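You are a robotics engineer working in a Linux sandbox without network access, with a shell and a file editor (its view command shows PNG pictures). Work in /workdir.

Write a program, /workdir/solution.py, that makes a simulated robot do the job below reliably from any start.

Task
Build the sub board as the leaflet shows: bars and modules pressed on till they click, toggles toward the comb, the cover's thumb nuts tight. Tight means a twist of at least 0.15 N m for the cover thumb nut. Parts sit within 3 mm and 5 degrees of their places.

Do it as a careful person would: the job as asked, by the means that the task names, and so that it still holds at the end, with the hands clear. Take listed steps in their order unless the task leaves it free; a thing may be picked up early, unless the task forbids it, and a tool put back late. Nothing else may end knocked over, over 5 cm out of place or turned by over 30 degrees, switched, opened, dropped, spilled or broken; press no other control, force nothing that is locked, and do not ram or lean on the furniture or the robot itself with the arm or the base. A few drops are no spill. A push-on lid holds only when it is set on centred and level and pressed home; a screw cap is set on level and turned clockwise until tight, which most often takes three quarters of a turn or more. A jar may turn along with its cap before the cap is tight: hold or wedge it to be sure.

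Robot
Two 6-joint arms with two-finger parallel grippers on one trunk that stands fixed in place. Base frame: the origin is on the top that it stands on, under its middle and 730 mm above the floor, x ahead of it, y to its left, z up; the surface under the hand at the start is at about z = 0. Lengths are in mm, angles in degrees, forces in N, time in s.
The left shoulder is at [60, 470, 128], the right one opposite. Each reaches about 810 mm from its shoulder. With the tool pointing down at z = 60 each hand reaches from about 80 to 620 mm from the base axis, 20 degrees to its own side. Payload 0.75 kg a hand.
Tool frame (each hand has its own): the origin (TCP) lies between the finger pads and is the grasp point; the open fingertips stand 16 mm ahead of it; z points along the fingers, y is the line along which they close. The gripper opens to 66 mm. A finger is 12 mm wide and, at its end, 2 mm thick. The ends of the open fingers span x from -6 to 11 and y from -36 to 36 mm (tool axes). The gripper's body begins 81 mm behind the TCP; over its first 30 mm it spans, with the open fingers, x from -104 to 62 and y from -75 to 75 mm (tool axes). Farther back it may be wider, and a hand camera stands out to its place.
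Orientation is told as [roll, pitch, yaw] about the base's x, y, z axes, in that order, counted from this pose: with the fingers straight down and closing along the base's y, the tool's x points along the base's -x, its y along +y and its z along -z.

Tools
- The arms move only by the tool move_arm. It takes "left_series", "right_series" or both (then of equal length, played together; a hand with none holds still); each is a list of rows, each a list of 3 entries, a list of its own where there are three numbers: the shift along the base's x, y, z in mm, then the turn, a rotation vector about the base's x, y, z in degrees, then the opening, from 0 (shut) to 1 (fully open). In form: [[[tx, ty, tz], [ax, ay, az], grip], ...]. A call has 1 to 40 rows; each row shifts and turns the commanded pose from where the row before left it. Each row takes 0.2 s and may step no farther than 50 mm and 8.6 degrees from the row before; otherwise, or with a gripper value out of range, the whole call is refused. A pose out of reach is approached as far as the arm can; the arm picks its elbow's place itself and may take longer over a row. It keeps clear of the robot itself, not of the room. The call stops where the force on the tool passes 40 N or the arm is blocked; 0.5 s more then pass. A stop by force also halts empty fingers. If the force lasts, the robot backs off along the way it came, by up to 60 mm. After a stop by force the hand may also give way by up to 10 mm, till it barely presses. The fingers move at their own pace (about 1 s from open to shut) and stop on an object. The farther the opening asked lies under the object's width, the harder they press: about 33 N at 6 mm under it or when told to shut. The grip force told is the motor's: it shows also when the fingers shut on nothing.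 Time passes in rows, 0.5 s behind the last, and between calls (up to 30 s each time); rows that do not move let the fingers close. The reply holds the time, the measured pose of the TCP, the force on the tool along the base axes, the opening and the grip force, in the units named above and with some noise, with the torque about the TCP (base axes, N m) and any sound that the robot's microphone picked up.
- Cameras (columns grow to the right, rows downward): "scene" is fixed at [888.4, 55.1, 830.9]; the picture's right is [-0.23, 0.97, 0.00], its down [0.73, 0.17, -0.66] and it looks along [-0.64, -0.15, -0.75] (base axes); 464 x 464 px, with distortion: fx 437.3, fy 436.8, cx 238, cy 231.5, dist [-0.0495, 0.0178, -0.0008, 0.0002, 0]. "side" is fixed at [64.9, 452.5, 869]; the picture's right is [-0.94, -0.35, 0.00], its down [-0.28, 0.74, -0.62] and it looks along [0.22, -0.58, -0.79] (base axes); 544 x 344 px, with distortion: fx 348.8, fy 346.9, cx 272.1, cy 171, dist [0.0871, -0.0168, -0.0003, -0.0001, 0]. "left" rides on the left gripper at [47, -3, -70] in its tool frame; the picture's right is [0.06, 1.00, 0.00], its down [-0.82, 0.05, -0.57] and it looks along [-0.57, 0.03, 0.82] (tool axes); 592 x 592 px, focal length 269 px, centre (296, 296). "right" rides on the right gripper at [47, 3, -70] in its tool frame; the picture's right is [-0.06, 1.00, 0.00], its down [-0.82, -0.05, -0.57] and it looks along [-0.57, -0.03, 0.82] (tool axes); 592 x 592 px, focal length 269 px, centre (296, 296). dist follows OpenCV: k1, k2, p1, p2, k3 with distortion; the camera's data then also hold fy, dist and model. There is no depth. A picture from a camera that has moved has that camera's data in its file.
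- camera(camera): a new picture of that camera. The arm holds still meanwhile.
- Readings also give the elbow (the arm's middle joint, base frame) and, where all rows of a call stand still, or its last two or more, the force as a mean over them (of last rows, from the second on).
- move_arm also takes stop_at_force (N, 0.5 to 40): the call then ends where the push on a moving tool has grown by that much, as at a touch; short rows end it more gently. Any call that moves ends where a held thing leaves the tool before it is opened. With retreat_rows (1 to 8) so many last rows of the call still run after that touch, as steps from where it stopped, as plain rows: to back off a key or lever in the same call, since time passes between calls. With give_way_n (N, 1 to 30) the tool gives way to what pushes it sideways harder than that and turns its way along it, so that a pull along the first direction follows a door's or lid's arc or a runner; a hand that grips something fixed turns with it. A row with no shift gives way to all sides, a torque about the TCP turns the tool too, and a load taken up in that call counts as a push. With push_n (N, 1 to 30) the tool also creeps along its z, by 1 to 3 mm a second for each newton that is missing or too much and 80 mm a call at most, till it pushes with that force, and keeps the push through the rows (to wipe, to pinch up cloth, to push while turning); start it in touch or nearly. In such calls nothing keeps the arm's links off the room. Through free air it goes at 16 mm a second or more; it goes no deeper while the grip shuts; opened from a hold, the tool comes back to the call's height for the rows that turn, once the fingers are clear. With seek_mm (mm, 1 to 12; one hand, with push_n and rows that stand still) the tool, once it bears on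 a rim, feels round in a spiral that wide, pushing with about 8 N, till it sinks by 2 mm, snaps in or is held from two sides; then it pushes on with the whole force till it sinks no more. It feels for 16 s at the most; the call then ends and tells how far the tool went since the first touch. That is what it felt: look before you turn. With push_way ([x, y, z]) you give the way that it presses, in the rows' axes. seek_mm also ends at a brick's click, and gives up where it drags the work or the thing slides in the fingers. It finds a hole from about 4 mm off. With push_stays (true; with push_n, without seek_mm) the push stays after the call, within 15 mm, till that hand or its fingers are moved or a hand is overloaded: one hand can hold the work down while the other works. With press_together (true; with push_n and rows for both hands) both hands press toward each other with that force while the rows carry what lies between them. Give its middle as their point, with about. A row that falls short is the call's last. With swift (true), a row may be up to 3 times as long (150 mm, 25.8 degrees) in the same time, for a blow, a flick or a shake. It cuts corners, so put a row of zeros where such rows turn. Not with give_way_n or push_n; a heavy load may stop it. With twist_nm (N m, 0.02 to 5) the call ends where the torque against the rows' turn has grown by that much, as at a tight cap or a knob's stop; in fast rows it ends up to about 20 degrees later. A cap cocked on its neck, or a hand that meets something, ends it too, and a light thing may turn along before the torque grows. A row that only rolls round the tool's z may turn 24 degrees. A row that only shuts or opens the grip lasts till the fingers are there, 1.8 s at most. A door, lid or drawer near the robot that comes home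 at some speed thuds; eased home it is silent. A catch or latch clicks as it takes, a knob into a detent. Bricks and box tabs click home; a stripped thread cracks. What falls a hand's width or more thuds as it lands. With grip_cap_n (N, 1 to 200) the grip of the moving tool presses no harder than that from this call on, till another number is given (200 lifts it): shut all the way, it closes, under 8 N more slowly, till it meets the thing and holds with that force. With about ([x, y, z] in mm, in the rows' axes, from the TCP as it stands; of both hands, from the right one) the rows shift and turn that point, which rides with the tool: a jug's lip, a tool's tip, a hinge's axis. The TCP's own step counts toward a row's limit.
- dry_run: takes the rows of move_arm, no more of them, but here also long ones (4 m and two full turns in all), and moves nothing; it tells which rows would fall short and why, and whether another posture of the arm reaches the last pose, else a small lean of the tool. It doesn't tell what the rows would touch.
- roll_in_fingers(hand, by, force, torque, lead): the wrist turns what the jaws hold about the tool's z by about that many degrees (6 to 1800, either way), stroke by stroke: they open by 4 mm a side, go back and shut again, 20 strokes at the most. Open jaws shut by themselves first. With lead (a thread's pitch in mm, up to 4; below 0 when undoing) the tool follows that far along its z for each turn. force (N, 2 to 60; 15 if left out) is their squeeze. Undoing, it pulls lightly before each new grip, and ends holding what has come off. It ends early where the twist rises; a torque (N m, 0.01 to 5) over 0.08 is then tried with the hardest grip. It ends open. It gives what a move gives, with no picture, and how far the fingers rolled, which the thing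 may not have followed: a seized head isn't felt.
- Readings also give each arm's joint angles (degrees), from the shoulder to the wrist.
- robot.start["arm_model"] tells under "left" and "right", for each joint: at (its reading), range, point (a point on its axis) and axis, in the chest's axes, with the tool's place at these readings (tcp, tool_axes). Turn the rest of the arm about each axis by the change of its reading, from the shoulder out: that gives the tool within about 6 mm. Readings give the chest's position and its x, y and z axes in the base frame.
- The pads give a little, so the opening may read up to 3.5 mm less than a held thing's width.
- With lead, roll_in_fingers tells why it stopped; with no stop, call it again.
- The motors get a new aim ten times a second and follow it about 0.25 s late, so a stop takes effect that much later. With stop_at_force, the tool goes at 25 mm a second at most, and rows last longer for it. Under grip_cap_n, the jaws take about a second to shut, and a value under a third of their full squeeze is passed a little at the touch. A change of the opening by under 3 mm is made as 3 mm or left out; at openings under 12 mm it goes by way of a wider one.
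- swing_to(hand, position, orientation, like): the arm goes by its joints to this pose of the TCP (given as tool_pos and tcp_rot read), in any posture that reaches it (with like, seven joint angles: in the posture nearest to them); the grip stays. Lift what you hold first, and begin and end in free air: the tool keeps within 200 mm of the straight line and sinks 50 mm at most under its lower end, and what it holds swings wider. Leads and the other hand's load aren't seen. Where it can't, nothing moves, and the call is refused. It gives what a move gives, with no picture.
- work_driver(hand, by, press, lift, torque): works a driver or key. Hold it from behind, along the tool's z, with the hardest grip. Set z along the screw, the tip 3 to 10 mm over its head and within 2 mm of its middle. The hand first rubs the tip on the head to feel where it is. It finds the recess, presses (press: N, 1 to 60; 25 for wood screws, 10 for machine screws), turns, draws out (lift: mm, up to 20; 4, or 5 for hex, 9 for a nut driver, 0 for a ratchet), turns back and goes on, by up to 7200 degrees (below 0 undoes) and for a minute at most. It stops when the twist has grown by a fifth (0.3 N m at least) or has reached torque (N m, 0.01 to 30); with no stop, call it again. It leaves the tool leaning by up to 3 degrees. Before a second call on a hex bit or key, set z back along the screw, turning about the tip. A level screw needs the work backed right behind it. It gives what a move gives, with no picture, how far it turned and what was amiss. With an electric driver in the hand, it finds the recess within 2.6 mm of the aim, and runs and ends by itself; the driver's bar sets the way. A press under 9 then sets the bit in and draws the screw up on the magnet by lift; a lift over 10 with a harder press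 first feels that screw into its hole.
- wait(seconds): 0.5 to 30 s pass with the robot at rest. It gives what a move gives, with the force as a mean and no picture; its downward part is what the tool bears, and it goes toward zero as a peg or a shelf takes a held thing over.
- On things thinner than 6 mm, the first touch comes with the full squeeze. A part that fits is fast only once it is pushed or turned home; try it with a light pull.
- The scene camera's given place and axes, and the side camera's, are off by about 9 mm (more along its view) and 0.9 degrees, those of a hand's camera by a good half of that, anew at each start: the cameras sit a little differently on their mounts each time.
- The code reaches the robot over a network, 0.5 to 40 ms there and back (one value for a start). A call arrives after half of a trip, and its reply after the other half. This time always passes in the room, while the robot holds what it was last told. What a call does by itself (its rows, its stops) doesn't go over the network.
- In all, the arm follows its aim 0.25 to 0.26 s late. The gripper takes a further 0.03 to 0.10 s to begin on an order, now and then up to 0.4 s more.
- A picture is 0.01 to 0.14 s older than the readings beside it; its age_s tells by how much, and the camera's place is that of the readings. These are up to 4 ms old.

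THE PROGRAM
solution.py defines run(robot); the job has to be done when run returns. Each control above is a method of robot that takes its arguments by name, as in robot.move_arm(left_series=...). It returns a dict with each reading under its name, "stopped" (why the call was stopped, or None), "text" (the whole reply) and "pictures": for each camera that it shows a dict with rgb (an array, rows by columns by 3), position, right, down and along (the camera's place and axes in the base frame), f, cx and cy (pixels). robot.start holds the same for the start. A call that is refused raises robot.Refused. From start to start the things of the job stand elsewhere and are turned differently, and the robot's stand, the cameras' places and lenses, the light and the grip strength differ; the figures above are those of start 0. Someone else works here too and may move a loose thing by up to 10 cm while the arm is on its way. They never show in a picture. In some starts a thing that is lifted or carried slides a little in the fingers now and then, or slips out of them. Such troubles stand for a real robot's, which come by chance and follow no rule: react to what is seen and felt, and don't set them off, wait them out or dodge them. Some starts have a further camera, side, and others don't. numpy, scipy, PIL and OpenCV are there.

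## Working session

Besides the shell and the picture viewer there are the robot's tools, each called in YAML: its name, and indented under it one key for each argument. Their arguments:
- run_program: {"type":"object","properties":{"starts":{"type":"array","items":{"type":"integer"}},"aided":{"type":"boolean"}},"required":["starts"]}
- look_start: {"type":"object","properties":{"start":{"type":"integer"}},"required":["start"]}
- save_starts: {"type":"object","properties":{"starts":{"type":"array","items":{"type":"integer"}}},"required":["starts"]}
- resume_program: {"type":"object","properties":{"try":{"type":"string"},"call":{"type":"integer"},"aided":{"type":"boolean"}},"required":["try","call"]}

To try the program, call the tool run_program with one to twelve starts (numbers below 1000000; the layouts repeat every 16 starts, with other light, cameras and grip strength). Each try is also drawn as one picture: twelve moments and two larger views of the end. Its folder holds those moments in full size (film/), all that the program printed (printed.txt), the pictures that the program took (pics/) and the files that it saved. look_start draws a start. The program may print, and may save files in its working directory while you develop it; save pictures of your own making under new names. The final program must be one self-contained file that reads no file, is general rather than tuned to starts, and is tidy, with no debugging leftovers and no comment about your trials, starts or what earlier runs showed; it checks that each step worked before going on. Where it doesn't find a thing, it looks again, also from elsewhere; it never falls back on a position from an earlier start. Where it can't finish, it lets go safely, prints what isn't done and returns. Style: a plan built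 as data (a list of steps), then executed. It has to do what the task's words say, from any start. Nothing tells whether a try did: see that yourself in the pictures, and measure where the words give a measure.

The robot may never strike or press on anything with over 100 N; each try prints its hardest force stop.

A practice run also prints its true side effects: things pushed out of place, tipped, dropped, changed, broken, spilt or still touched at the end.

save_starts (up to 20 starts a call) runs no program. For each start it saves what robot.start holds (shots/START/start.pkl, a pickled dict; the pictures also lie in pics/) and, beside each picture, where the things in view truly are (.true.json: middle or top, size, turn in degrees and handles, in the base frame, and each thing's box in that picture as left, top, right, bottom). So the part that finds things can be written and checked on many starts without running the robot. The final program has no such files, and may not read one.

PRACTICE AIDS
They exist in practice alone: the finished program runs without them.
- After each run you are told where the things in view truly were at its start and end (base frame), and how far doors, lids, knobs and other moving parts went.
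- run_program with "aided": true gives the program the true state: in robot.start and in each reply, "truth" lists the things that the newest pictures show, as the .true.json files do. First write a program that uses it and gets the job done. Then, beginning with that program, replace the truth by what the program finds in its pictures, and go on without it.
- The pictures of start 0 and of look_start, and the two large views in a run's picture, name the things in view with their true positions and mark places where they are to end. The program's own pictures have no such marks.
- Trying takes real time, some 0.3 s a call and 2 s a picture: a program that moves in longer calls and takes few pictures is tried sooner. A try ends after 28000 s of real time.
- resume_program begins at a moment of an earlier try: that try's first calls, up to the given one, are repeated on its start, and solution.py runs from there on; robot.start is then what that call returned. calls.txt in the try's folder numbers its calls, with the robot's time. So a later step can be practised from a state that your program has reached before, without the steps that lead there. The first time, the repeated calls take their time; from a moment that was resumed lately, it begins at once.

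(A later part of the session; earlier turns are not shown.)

```bash
cd /workdir; ls -la dev dev/src; wc -l dev/src/*
```

```text
dev:
total 83780
drwxr-xr-x 3 agent agent     4096 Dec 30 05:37 .
drwxr-xr-x 8 agent agent     4096 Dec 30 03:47 ..
-rw-r--r-- 1 agent agent      110 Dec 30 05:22 all5.sh
-rw-r--r-- 1 agent agent      556 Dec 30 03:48 an3.py
-rw-r--r-- 1 agent agent      496 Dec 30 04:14 an5.py
-rw-r--r-- 1 agent agent     7371 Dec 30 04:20 ba.py
-rw-r--r-- 1 agent agent     2158 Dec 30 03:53 base.py
-rwxr-xr-x 1 agent agent      479 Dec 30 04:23 build.sh
-rw-r--r-- 1 agent agent     6964 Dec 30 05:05 cal_010_start106.pkl
-rw-r--r-- 1 agent agent     6964 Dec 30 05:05 cal_010_start107.pkl
-rw-r--r-- 1 agent agent     8303 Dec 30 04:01 cams0.pkl
-rw-r--r-- 1 agent agent     8337 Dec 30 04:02 cams1.pkl
-rw-r--r-- 1 agent agent     8337 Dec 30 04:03 cams2.pkl
-rw-r--r-- 1 agent agent     9807 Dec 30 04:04 cams3.pkl
-rw-r--r-- 1 agent agent     9807 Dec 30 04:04 cams4.pkl
-rw-r--r-- 1 agent agent    10411 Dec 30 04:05 cams5.pkl
-rw-r--r-- 1 agent agent    12952 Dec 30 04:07 cams6.pkl
-rw-r--r-- 1 agent agent     1264 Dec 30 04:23 debug.py
-rw-r--r-- 1 agent agent      703 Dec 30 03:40 e1.py
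-rw-r--r-- 1 agent agent     2204 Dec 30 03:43 e2.py
-rw-r--r-- 1 agent agent      826 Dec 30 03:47 e3.py
-rw-r--r-- 1 agent agent     1711 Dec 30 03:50 e4.py
-rw-r--r-- 1 agent agent      734 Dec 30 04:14 e5.py
-rw-r--r-- 1 agent agent      695 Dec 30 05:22 ev.py
-rw-r--r-- 1 agent agent     2466 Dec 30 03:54 fing0.py
-rw-r--r-- 1 agent agent     4104 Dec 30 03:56 fing1.py
-rw-r--r-- 1 agent agent     2999 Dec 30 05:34 found0.pkl
-rw-r--r-- 1 agent agent     3158 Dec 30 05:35 found1.pkl
-rw-r--r-- 1 agent agent     2999 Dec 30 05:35 found10.pkl
-rw-r--r-- 1 agent agent     2999 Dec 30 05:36 found11.pkl
-rw-r--r-- 1 agent agent     3158 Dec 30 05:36 found12.pkl
-rw-r--r-- 1 agent agent     2999 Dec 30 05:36 found13.pkl
-rw-r--r-- 1 agent agent     3158 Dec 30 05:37 found14.pkl
-rw-r--r-- 1 agent agent     2840 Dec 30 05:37 found15.pkl
-rw-r--r-- 1 agent agent     3158 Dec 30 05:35 found2.pkl
-rw-r--r-- 1 agent agent     3158 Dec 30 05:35 found3.pkl
-rw-r--r-- 1 agent agent     2999 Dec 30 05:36 found4.pkl
-rw-r--r-- 1 agent agent     3158 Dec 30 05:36 found5.pkl
-rw-r--r-- 1 agent agent     3158 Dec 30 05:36 found6.pkl
-rw-r--r-- 1 agent agent     2999 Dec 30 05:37 found7.pkl
-rw-r--r-- 1 agent agent     3158 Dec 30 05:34 found8.pkl
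-rw-r--r-- 1 agent agent     3158 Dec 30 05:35 found9.pkl
-rw-r--r-- 1 agent agent     1436 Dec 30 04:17 g1.py
-rw-r--r-- 1 agent agent     1832 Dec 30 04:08 k1.py
-rw-r--r-- 1 agent agent     1497 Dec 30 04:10 k2.py
-rw-r--r-- 1 agent agent     1838 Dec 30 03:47 kin0.py
-rw-r--r-- 1 agent agent     1591 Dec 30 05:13 lib.py
-rw-r--r-- 1 agent agent     1767 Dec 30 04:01 m1.py
-rw-r--r-- 1 agent agent     1959 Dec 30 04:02 m2.py
-rw-r--r-- 1 agent agent      504 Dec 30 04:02 m3.py
-rw-r--r-- 1 agent agent     2379 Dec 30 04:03 m4.py
-rw-r--r-- 1 agent agent      771 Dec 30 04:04 m5.py
-rw-r--r-- 1 agent agent      732 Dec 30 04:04 m6.py
-rw-r--r-- 1 agent agent     3649 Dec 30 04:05 m7.py
-rw-r--r-- 1 agent agent     1181 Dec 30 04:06 m8.py
-rw-r--r-- 1 agent agent     1769 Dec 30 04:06 m9.py
-rw-r--r-- 1 agent agent      628 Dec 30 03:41 mont.py
-rw-r--r-- 1 agent agent    18087 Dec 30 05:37 o1.txt
-rw-r--r-- 1 agent agent    17860 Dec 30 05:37 o2.txt
-rw-r--r-- 1 agent agent    10253 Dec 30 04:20 old_geometry.py
-rw-r--r-- 1 agent agent    13160 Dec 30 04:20 old_vision.py
-rw-r--r-- 1 agent agent      278 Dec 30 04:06 scene0.pkl
drwxr-xr-x 2 agent agent     4096 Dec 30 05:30 src
-rw-r--r-- 1 agent agent      900 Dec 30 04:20 t1.py
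-rw-r--r-- 1 agent agent     1639 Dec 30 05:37 t10.py
-rw-r--r-- 1 agent agent      784 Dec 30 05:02 t2.py
-rw-r--r-- 1 agent agent      969 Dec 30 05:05 t3.py
-rw-r--r-- 1 agent agent      877 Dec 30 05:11 t4.py
-rw-r--r-- 1 agent agent      846 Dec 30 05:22 t5.py
-rw-r--r-- 1 agent agent     1169 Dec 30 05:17 t6.py
-rw-r--r-- 1 agent agent      567 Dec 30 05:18 t7.py
-rw-r--r-- 1 agent agent      834 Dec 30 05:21 t8.py
-rw-r--r-- 1 agent agent      706 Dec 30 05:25 t9.py
-rw-r--r-- 1 agent agent 85344704 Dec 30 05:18 tints.npy
-rw-r--r-- 1 agent agent     1672 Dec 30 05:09 x1.py
-rw-r--r-- 1 agent agent     1162 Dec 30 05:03 x2.py
-rw-r--r-- 1 agent agent      892 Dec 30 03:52 zoom.py

dev/src:
total 104
drwxr-xr-x 2 agent agent  4096 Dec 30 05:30 .
drwxr-xr-x 3 agent agent  4096 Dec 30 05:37 ..
-rw-r--r-- 1 agent agent 11172 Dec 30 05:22 10_geometry.py
-rw-r--r-- 1 agent agent  9619 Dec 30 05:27 20_shapes.py
-rw-r--r-- 1 agent agent 13195 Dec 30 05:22 30_vision.py
-rw-r--r-- 1 agent agent 13200 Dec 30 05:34 35_search.py
-rw-r--r-- 1 agent agent 14955 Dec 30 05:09 40_arm.py
-rw-r--r-- 1 agent agent 12145 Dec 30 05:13 50_plan.py
-rw-r--r-- 1 agent agent  4183 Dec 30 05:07 60_bench.py
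-rw-r--r-- 1 agent agent  1110 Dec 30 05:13 70_job.py
  256 dev/src/10_geometry.py
  170 dev/src/20_shapes.py
  263 dev/src/30_vision.py
  237 dev/src/35_search.py
  305 dev/src/40_arm.py
  216 dev/src/50_plan.py
   77 dev/src/60_bench.py
   18 dev/src/70_job.py
 1542 total
```

```bash
cd /workdir/dev; cat src/10_geometry.py src/20_shapes.py
```

```text
import functools
import itertools
from collections import namedtuple

import cv2
import numpy as np
from scipy.spatial import ConvexHull
from scipy.spatial.transform import Rotation

# ----------------------------------------------------------------------------------------------
# Poses: 4 x 4 matrices, in mm and degrees
# ----------------------------------------------------------------------------------------------
X, Y, Z = np.eye(3)
RAD = np.pi / 180


def unit(v):
    v = np.asarray(v, float)
    return v / np.maximum(np.linalg.norm(v, axis=-1, keepdims=True), 1e-12)


def turn(rotvec):
    return Rotation.from_rotvec(np.asarray(rotvec, float), degrees=True).as_matrix()


def rotvec(matrix):
    return Rotation.from_matrix(matrix).as_rotvec(degrees=True)


def pose(place=(0, 0, 0), axes=np.eye(3)):
    result = np.zeros(np.broadcast_shapes(np.shape(place)[:-1], np.shape(axes)[:-2]) + (4, 4))
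    result[..., :3, :3], result[..., :3, 3], result[..., 3, 3] = axes, place, 1
    return result


def inverse(frame):
    return pose(-frame[:3, :3].T @ frame[:3, 3], frame[:3, :3].T)


def carry(frame, points):
    return np.asarray(points, float) @ frame[:3, :3].T + frame[:3, 3]


def carry_all(frames, points):
    return points @ np.swapaxes(frames[:, :3, :3], 1, 2) + frames[:, None, :3, 3]


def shifted(frame, shift):
    return pose(frame[..., :3, 3] + shift, frame[..., :3, :3])


def nudged(frame, step):
    """The frame shifted by step[:3] and turned about its own origin by step[3:]."""
    return pose(frame[:3, 3] + step[:3], turn(step[3:]) @ frame[:3, :3])


def offset(frame, start):
    """The step that nudges start to frame."""
    return np.r_[frame[:3, 3] - start[:3, 3], rotvec(frame[:3, :3] @ start[:3, :3].T)]


def angle(a, b):
    return np.degrees(np.arccos(np.clip(np.sum(unit(a) * unit(b), axis=-1), -1, 1)))


def swing(start, end):
    """The smallest turn that takes one direction to another."""
    axis = np.cross(start, end)
    if np.linalg.norm(axis) < 1e-9:
        axis = np.cross(start, X if abs(unit(start)[0]) < 0.9 else Y)
    return turn(unit(axis) * angle(start, end))


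def line(start, end, count=12):
    """Frames on the straight way from start to end."""
    steps = np.linspace(0, 1, count)[:, None] * offset(end, start)
    return pose(start[:3, 3] + steps[:, :3], turn(steps[:, 3:]) @ start[:3, :3])


def wrapped(degrees):
    return (degrees + 180) % 360 - 180


# ----------------------------------------------------------------------------------------------
# Shapes made of boxes and upright rods
# ----------------------------------------------------------------------------------------------
COLOURS = {
    'wood': (161, 140, 112), 'board': (83, 66, 54), 'strip': (110, 91, 67), 'white': (231, 226, 219),
    'case': (186, 180, 170), 'grey': (96, 95, 95), 'black': (56, 54, 54), 'dark': (22, 21, 21),
    'steel': (128, 126, 125), 'brass': (111, 86, 43), 'copper': (125, 67, 38), 'red': (194, 65, 58),
    'yellow': (209, 170, 50), 'blue': (60, 88, 147), 'orange': (243, 126, 59), 'green': (62, 122, 71),
    'paper': (192, 180, 164)}
MATERIALS = list(COLOURS)
PALETTE = np.array(list(COLOURS.values()), float)
PAINT = 0.04
Solid = namedtuple('Solid', 'low high material round sharp')


def box(x, y, z, material, sharp=True):
    """A box from three ranges; a single number stands for a width about zero."""
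    spans = np.array([sorted(s) if np.ndim(s) else (-s / 2, s / 2) for s in (x, y, z)], float)
    return Solid(spans[:, 0], spans[:, 1], material, False, sharp)


def rod(x, y, diameter, z, material, sharp=True):
    return box(around(x, diameter), around(y, diameter), z, material, sharp)._replace(round=True)


def around(middle, width):
    return middle - width / 2, middle + width / 2


def paint(z):
    return z, z + PAINT


def lattice(solid, spacing):
    """Points all over the faces of a solid's box."""
    ticks = [np.linspace(a, b, int(np.ceil((b - a) / spacing)) + 1) for a, b in zip(solid.low, solid.high)]
    points = np.array(list(itertools.product(*ticks)))
    return points[(np.isclose(points, solid.low) | np.isclose(points, solid.high)).any(1)]


class Shape:
    """Solids, and the sample points along their edges and along thin dark lines."""

    def __init__(self, solids, spacing, lines=()):
        self.solids = solids
        self.low = np.array([s.low for s in solids])
        self.high = np.array([s.high for s in solids])
        self.round = np.array([s.round for s in solids])
        self.material = np.array([MATERIALS.index(s.material) for s in solids])
        self.bounds = np.array([self.low.min(0), self.high.max(0)])
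        self.middle = self.bounds.mean(0)
        self.radius = np.linalg.norm(self.bounds[1] - self.middle)
        self.spacing = spacing
        runs = [run for i, s in enumerate(solids) if s.sharp for run in self._runs(i, s)]
        runs += [self._run(-1 - i, np.array(a, float), np.array(b, float)) for i, (a, b) in enumerate(lines)]
        runs = np.vstack(runs + [np.zeros((0, 7))])
        runs = runs[np.unique(np.round(runs[:, :6] * 4), axis=0, return_index=True)[1]]
        runs = runs[self.distance(runs[:, :3]) > -0.1]
        self.points, self.tangents, self.owner = runs[:, :3], runs[:, 3:6], runs[:, 6].astype(int)

    def _run(self, owner, start, end):
        count = int(round(np.linalg.norm(end - start) / self.spacing))
        along = (np.arange(count)[:, None] + 0.5) / max(count, 1)
        return np.c_[start + along * (end - start), np.tile(np.r_[unit(end - start), owner], (count, 1))]

    def _runs(self, owner, solid):
        low, high = solid.low, solid.high
        levels = [high[2]] if high[2] - low[2] < 0.3 else [low[2], high[2]]
        if solid.round:
            radius, middle = (high[0] - low[0]) / 2, (low + high) / 2
            count = max(10, int(2 * np.pi * radius / self.spacing))
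            a = np.arange(count) * 2 * np.pi / count
            for z in levels:
                yield np.c_[middle[0] + radius * np.cos(a), middle[1] + radius * np.sin(a), 0 * a + z,
                            -np.sin(a), np.cos(a), 0 * a, 0 * a + owner]
            return
        for z in levels:
            for y in (low[1], high[1]):
                yield self._run(owner, np.array([low[0], y, z]), np.array([high[0], y, z]))
            for x in (low[0], high[0]):
                yield self._run(owner, np.array([x, low[1], z]), np.array([x, high[1], z]))
        for x, y in itertools.product((low[0], high[0]), (low[1], high[1])):
            yield self._run(owner, np.array([x, y, low[2]]), np.array([x, y, high[2]]))

    def edges(self, eye):
        """Points, tangents and owners of all edges, with the rods' outlines as seen from eye."""
        runs = [np.c_[self.points, self.tangents, self.owner]]
        for i in np.flatnonzero(self.round & (self.high[:, 2] - self.low[:, 2] > 2)):
            middle, radius = (self.low[i, :2] + self.high[i, :2]) / 2, (self.high[i, 0] - self.low[i, 0]) / 2
            away = eye[:2] - middle
            if self.solids[i].sharp and np.hypot(*away) > 1.05 * radius:
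                for a in np.arctan2(away[1], away[0]) + np.array([1, -1]) * np.arccos(radius / np.hypot(*away)):
                    foot = middle + radius * np.array([np.cos(a), np.sin(a)])
                    runs.append(self._run(i, np.r_[foot, self.low[i, 2]], np.r_[foot, self.high[i, 2]]))
        runs = np.vstack(runs)
        return runs[:, :3], runs[:, 3:6], runs[:, 6].astype(int)

    def distance(self, points):
        """Signed distance of points from the nearest solid."""
        half = (self.high - self.low) / 2
        rel = np.abs(points[:, None] - (self.low + half))
        gap = rel - half
        if self.round.any():
            gap[:, self.round, 0] = np.hypot(rel[:, self.round, 0], rel[:, self.round, 1]) - half[self.round, 0]
            gap[:, self.round, 1] = -1e3
        outside = np.sqrt((np.maximum(gap, 0) ** 2).sum(2))
        return (outside + np.minimum(gap.max(2), 0)).min(1)

    def cast(self, eye, rays):
        """For each ray from eye: how far it runs, and the solid and the normal that it meets."""
        slope = (1 / np.where(np.abs(rays) < 1e-9, 1e-9, rays)).astype(np.float32)
        near, far = [], []
        for k in range(3):
            a = slope[:, k, None] * (self.low[:, k] - eye[k]).astype(np.float32)
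            b = slope[:, k, None] * (self.high[:, k] - eye[k]).astype(np.float32)
            near.append(np.minimum(a, b))
            far.append(np.maximum(a, b))
        if self.round.any():
            rel = eye[:2] - (self.low + self.high)[self.round, :2] / 2
            flat = np.maximum((rays[:, :2] ** 2).sum(1), 1e-12)[:, None]
            mid = -(rays[:, :2] @ rel.T) / flat
            square = mid ** 2 - ((rel ** 2).sum(1) - ((self.high - self.low)[self.round, 0] / 2) ** 2) / flat
            half = np.where(square > 0, np.sqrt(np.abs(square)), -1.0)
            for k in range(2):
                near[k][:, self.round], far[k][:, self.round] = mid - half, mid + half
        enter = np.maximum(np.maximum(near[0], near[1]), near[2])
        enter[(enter > np.minimum(np.minimum(far[0], far[1]), far[2])) | (enter <= 0)] = np.inf
        rows, solid = np.arange(len(rays)), enter.argmin(1)
        depth = enter[rows, solid]
        axis = np.argmax([n[rows, solid] for n in near], axis=0)
        normal = -np.eye(3)[axis] * np.sign(rays)
        side = self.round[solid] & (axis < 2) & np.isfinite(depth)
        if side.any():
            spot = eye + rays[side] * depth[side, None] - (self.low + self.high)[solid[side]] / 2
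            normal[side] = unit(spot * [1, 1, 0])
        return depth, solid, normal


class Body:
    def __init__(self, name, shape, frame=None):
        self.name, self.shape, self.frame = name, shape, frame

    def middle(self):
        return carry(self.frame, self.shape.middle)

    def corners(self):
        return carry(self.frame, list(itertools.product(*self.shape.bounds.T)))

    def moved(self, frame):
        return Body(self.name, self.shape, frame)


Hits = namedtuple('Hits', 'depth body material normal')


def cast(bodies, eye, rays):
    """What each ray meets first among the bodies."""
    count = len(rays)
    hits = Hits(np.full(count, np.inf), np.full(count, -1), np.full(count, -1), np.zeros((count, 3)))
    for index, body in enumerate(bodies):
        start, way = carry(inverse(body.frame), eye), rays @ body.frame[:3, :3]
        with np.errstate(divide='ignore', invalid='ignore'):
            a, b = (body.shape.bounds[0] - start) / way, (body.shape.bounds[1] - start) / way
        enter, leave = np.minimum(a, b).max(1), np.maximum(a, b).min(1)
        rows = np.flatnonzero((enter <= leave) & (leave > 0) & (enter < hits.depth))
        if len(rows):
            depth, solid, normal = body.shape.cast(start, way[rows])
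            first = depth < hits.depth[rows]
            rows = rows[first]
            hits.depth[rows], hits.body[rows] = depth[first], index
            hits.material[rows] = body.shape.material[solid[first]]
            hits.normal[rows] = normal[first] @ body.frame[:3, :3].T
    return hits
# ----------------------------------------------------------------------------------------------
# The kit. Its frame has the table at z = 0, x away from the robot and y to the left.
# ----------------------------------------------------------------------------------------------
BOARD_X, BOARD_Y, BOARD_TOP = (186, 509.5), (-513, 330.3), 15
CASE_X, CASE_Y = 288, -93
FLOOR, WALL_TOP, RAIL_TOP, POST_TOP, STUD_TOP = 18.9, 46.7, 26.2, 86.2, 97.5
SLOT = 18
MODULE_FOOT = 21
STUDS = [(CASE_X - 66, CASE_Y + 100), (CASE_X + 66, CASE_Y - 100)]
MODULE_NESTS = [(408, 197, 2), (408, 112, 2), (263, 152, 1), (263, 87, 1), (263, 277, 1), (408, 272, 1),
                (263, 215, 1), (448, 37, 1)]


def outward(middle, side, start, width):
    return middle + side * start, middle + side * (start + width)


def case_solids():
    x, y = CASE_X, CASE_Y
    near, far = outward(x, -1, 87.2, 2.8), outward(x, 1, 87.2, 2.8)
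    solids = [box(around(x, 180), around(y, 234.7), (BOARD_TOP, FLOOR), 'case'),
              box(near, around(y, 234.7), (BOARD_TOP, WALL_TOP), 'case'),
              box(far, around(y, 234.7), (BOARD_TOP, 26.2), 'case'),
              box(around(x, 35), around(y, 181), (FLOOR, RAIL_TOP), 'steel')]
    for side, colour in ((1, 'green'), (-1, 'blue')):
        solids += [box(far, outward(y, side, 15, 25), (BOARD_TOP, WALL_TOP), 'case'),
                   box(far, outward(y, side, 70, 47.35), (BOARD_TOP, WALL_TOP), 'case'),
                   box(around(x, 180), outward(y, side, 114.55, 2.8), (BOARD_TOP, WALL_TOP), 'case'),
                   box(around(x, 39.4), outward(y, side, 90.5, 8), (FLOOR, 40.1), 'grey'),
                   box(around(x + 60, 9), around(y + side * 43, 50), paint(FLOOR), colour),
                   box(around(x, 60), outward(y, side, 117.8, 8.5), (BOARD_TOP, 26.4), 'strip')]
        solids += [box(outward(x, side, 90.3, 8.5), around(y + 93 * k, 30), (BOARD_TOP, 26.4), 'strip')
                   for k in (-1, 0, 1)]
        for end in (1, -1):
            solids.append(box(around(x + 60, 19), outward(y + side * 43, end, 35.65, 1.9), (FLOOR, 23.5), 'case'))
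            solids += [box(outward(x + 60, k, 7.6, 1.9), outward(y + side * 43, end, 20.1, 16), (FLOOR, 23.5),
                           'case') for k in (1, -1)]
    for stud in STUDS:
        solids += [rod(*stud, 12, (FLOOR, POST_TOP), 'white'), rod(*stud, 4.6, (POST_TOP, STUD_TOP), 'steel')]
    return solids


def board_solids():
    solids = [box(BOARD_X, BOARD_Y, (0, BOARD_TOP), 'board'),
              box((408, 444), around(-113, 7), (BOARD_TOP, 26.2), 'strip', sharp=False)]
    for side in (1, -1):
        solids += [box(around(x, 60), outward(y, side, 9 * poles + 0.2, 4.2), (BOARD_TOP, 22.4), 'strip')
                   for x, y, poles in MODULE_NESTS]
        solids += [box(outward(223, side, 6.4, 3.6), around(-363 + 70 * k, 28), (BOARD_TOP, 20.6), 'strip')
                   for k in (-1, 0, 1)]
        solids.append(box(around(436, 16), around(-113 + side * 36, 7), (BOARD_TOP, 26.2), 'strip'))
    return solids


RAIL_LINES = [[(CASE_X + x, CASE_Y + k * SLOT, RAIL_TOP) for x in (-16.5, 16.5)] for k in range(-4, 5)]
CASE = Body('case', Shape(case_solids(), 3, RAIL_LINES), pose())
BOARD = Body('board', Shape(board_solids(), 4), pose())
LEAFLET = Body('leaflet', Shape([box((0, 3), (-310, 120), (0, 330), 'paper')], 8),
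               pose((526.6, 0, 0), turn(27.5 * Y)))
TABLE = Shape([box((-200, 900), (-900, 900), (-20, 0), 'wood', sharp=False)], 50)
STAND = Shape([rod(0, 0, 104, (0, 900), 'grey', sharp=False)]
              + [rod(60, y, size, (0, top), 'dark', sharp=False)
                 for y in (470, -470) for size, top in ((220, 22), (140, 190))], 50)

# ----------------------------------------------------------------------------------------------
# The parts. Each has its origin under its middle and stands as it does in the finished board.
# rests: which of its directions may point down, and the cost of setting it down so (None: never).
# pinches: where and along what the fingers may close on it. twins: the turns that leave it alike.
# ----------------------------------------------------------------------------------------------
Kind = namedtuple('Kind', 'shape rests pinches twins')
Pinch = namedtuple('Pinch', 'point axis width cost')
ONE_WAY, TWO_WAYS, ANY_WAY = ([pose(axes=turn(a * Z)) for a in range(0, 360, step)] for step in (360, 180, 30))


def module(poles, colour=None, holes=()):
    width, shoulder = SLOT * poles - 0.5, 49.3 if colour else 39.3
    solids = [box(82, width, (5.3, shoulder), 'case'), box(44.8, width, (shoulder, 71.3), 'case')]
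    solids += [box(outward(0, side, 17.7, 23.3), width, (0, shoulder), 'case') for side in (1, -1)]
    if colour:
        solids += [box(40.6, width - 2.5, paint(71.3), colour),
                   box((-15.6, -8.1), width - 5.7, (71.3, 79), colour),
                   box((-8, 0.8), width - 6.2, paint(71.3 + PAINT), 'black')]
        solids += [rod(x, SLOT * (k - (poles - 1) / 2), 6.3, paint(shoulder), 'grey')
                   for x in (-27, 27) for k in range(poles)]
        solids += [box((-37, -32), around(y, 8.8), paint(shoulder), 'black') for y in holes]
    pinches = [Pinch((0, -1.0 * (poles == 1), 62), X, 45, 0), Pinch((0, 0, 58), Y, width, 3)]
    pinches += [Pinch((x, 0, 26), Y, width, 4) for x in (-26, 26)]
    rests = [(-Z, 0), (Y, 0), (-Y, 0), (X, None), (-X, None)]
    return Kind(Shape(solids, 2.5), rests, pinches, ONE_WAY if colour else TWO_WAYS)


def bar(colour):
    solids = [box(13.6, 69.4, (0, 19.8), colour), box(6.6, 63.6, (19.8, 25.6), 'brass')]
    pinches = [Pinch((0, 0, 13), X, 14, 0)] + [Pinch((x, 0, 13), Z, 26, 0) for x in (-2, 2)]
    return Kind(Shape(solids, 2), [(-Z, 0), (X, 0), (Y, 3), (Z, None)], pinches, TWO_WAYS)


def entry():
    solids = [box(outward(0, side, 2.3, 3), 35.7, (0, 22.6), 'grey') for side in (1, -1)]
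    solids.append(box(4.6, 29.1, (3, 22.6), 'grey'))
    pinches = [Pinch((0, 0, 15), X, 11, 0), Pinch((0, 0, 11.5), X, 11, 1)]
    pinches += [Pinch((x, 0, 11.5), Y, 36, 1) for x in (-2.8, 2.8)]
    return Kind(Shape(solids, 1.5), [(-Z, 0), (X, 0), (Z, None), (Y, None)], pinches, TWO_WAYS)


def comb():
    solids = [box(6, 103.8, (9.8, 22.8), 'grey'), box((-22, -3), 20, (9.8, 22.8), 'grey')]
    solids += [box(2.6, around(SLOT * (k - 2.5), 6.6), (0, 9.8), 'copper') for k in range(6)]
    rests = [(unit((-0.43, 0, -0.9)), 0), (X, 0), (Z, 0), (unit((-0.9, 0, -0.43)), None)]
    return Kind(Shape(solids, 2), rests, [Pinch((-13, 0, 17), Y, 20, 0)], ONE_WAY)


def cover():
    top, solids = (39.5, 42.4), []
    for side in (1, -1):
        solids += [box(outward(0, side, 87, 3), 235, (0, top[1]), 'white'),
                   box(180, outward(0, side, 114.5, 3), (0, top[1]), 'white'),
                   box(outward(0, side, 23.2, 66.8), 235, top, 'white'),
                   box(180, outward(0, side, 91.3, 26.2), top, 'white'),
                   box(around(side * 46, 10), 99, (top[1], 54.6), 'steel'),
                   rod(side * 66, -side * 100, 6.8, paint(top[1]), 'dark')]
    return Kind(Shape(solids, 4), [(-Z, 0)], [Pinch((x, 0, 49.5), X, 10, 0) for x in (-46, 46)], TWO_WAYS)


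def nut():
    solids = [rod(0, 0, 25, (4, 16.4), 'black'), rod(0, 0, 15.8, (PAINT, 4), 'black'), rod(0, 0, 5.5, paint(0), 'dark')]
    pinches = [Pinch((0, 0, 10.5), X, 25, 0), Pinch((0, 0, 8.5), X, 25, 0.5)]
    return Kind(Shape(solids, 1.5), [(-Z, 0), (Y, 2), (Z, None)], pinches, ANY_WAY)


class Part(Body):
    """A loose part. frame is None while its place is unknown."""

    def __init__(self, name, kind, nest=None):
        super().__init__(name, kind.shape)
        self.kind, self.seated = kind, False
        self.nest = None if nest is None else pose(nest)


# ----------------------------------------------------------------------------------------------
# The gripper, in its tool frame. A finger's y counts from its inner face.
# ----------------------------------------------------------------------------------------------
FULL_OPENING = 66.0
TIP, PAD_X, PAD_DEPTH = 16.0, 2.5, 5.0
FINGER_CORNERS = np.array([(-1.58, -0.16, 15.36), (8.19, 0.29, 16.64), (-26.99, 6.97, -53.9), (16.41, 20.33, -25.94),
                           (1.46, 2.0, -2.68), (-17.8, 7.39, -55.95), (18.53, 6.26, -39.66)])
FINGER_LINES = [(0, 2, 0.03, 0.95, 24, 1.0), (0, 1, 0.2, 0.8, 4, 1.0), (1, 3, 0.04, 0.85, 20, 1.0),
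                (4, 5, 0.05, 0.9, 12, 0.4), (1, 6, 0.1, 0.9, 8, 0.15)]
FINGER_HULL = np.vstack([FINGER_CORNERS[:4], FINGER_CORNERS[:2] + 2.5 * Y,
                         [(19, 28, -41), (-29, 8, -62), (-22, 12, -75), (-22, 30, -75), (-7, 32, -60),
                          (27, 6, -58), (23, 32, -60)]])
HAND_BOXES = [box(48, 150, (-105, -78), 'black'), box((-104, -30), 50, (-135, -81), 'black'),
              box((24, 62), 36, (-100, -66), 'black'), box(60, 76, (-190, -105), 'black')]


def both_fingers(points, opening):
    return np.vstack([points * (1, side, 1) + (0, side * opening / 2, 0) for side in (1, -1)])


def finger_skin():
    """Points on the edges of a finger: close ones near its tip, and wider ones further up."""
    corners = FINGER_HULL
    pairs = [(0, 1), (0, 2), (1, 11), (4, 9), (5, 3), (3, 6), (4, 3), (6, 12), (9, 12), (2, 11)]
    points = np.vstack([np.linspace(corners[a], corners[b], int(np.linalg.norm(corners[a] - corners[b]) / 2.5) + 1)
                        for a, b in pairs])
    return points[points[:, 2] > -8], points[points[:, 2] <= -8][::3]


FINGER_END, FINGER_SHANK = finger_skin()
HAND_SKIN = np.vstack([lattice(solid, 18) for solid in HAND_BOXES])
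```

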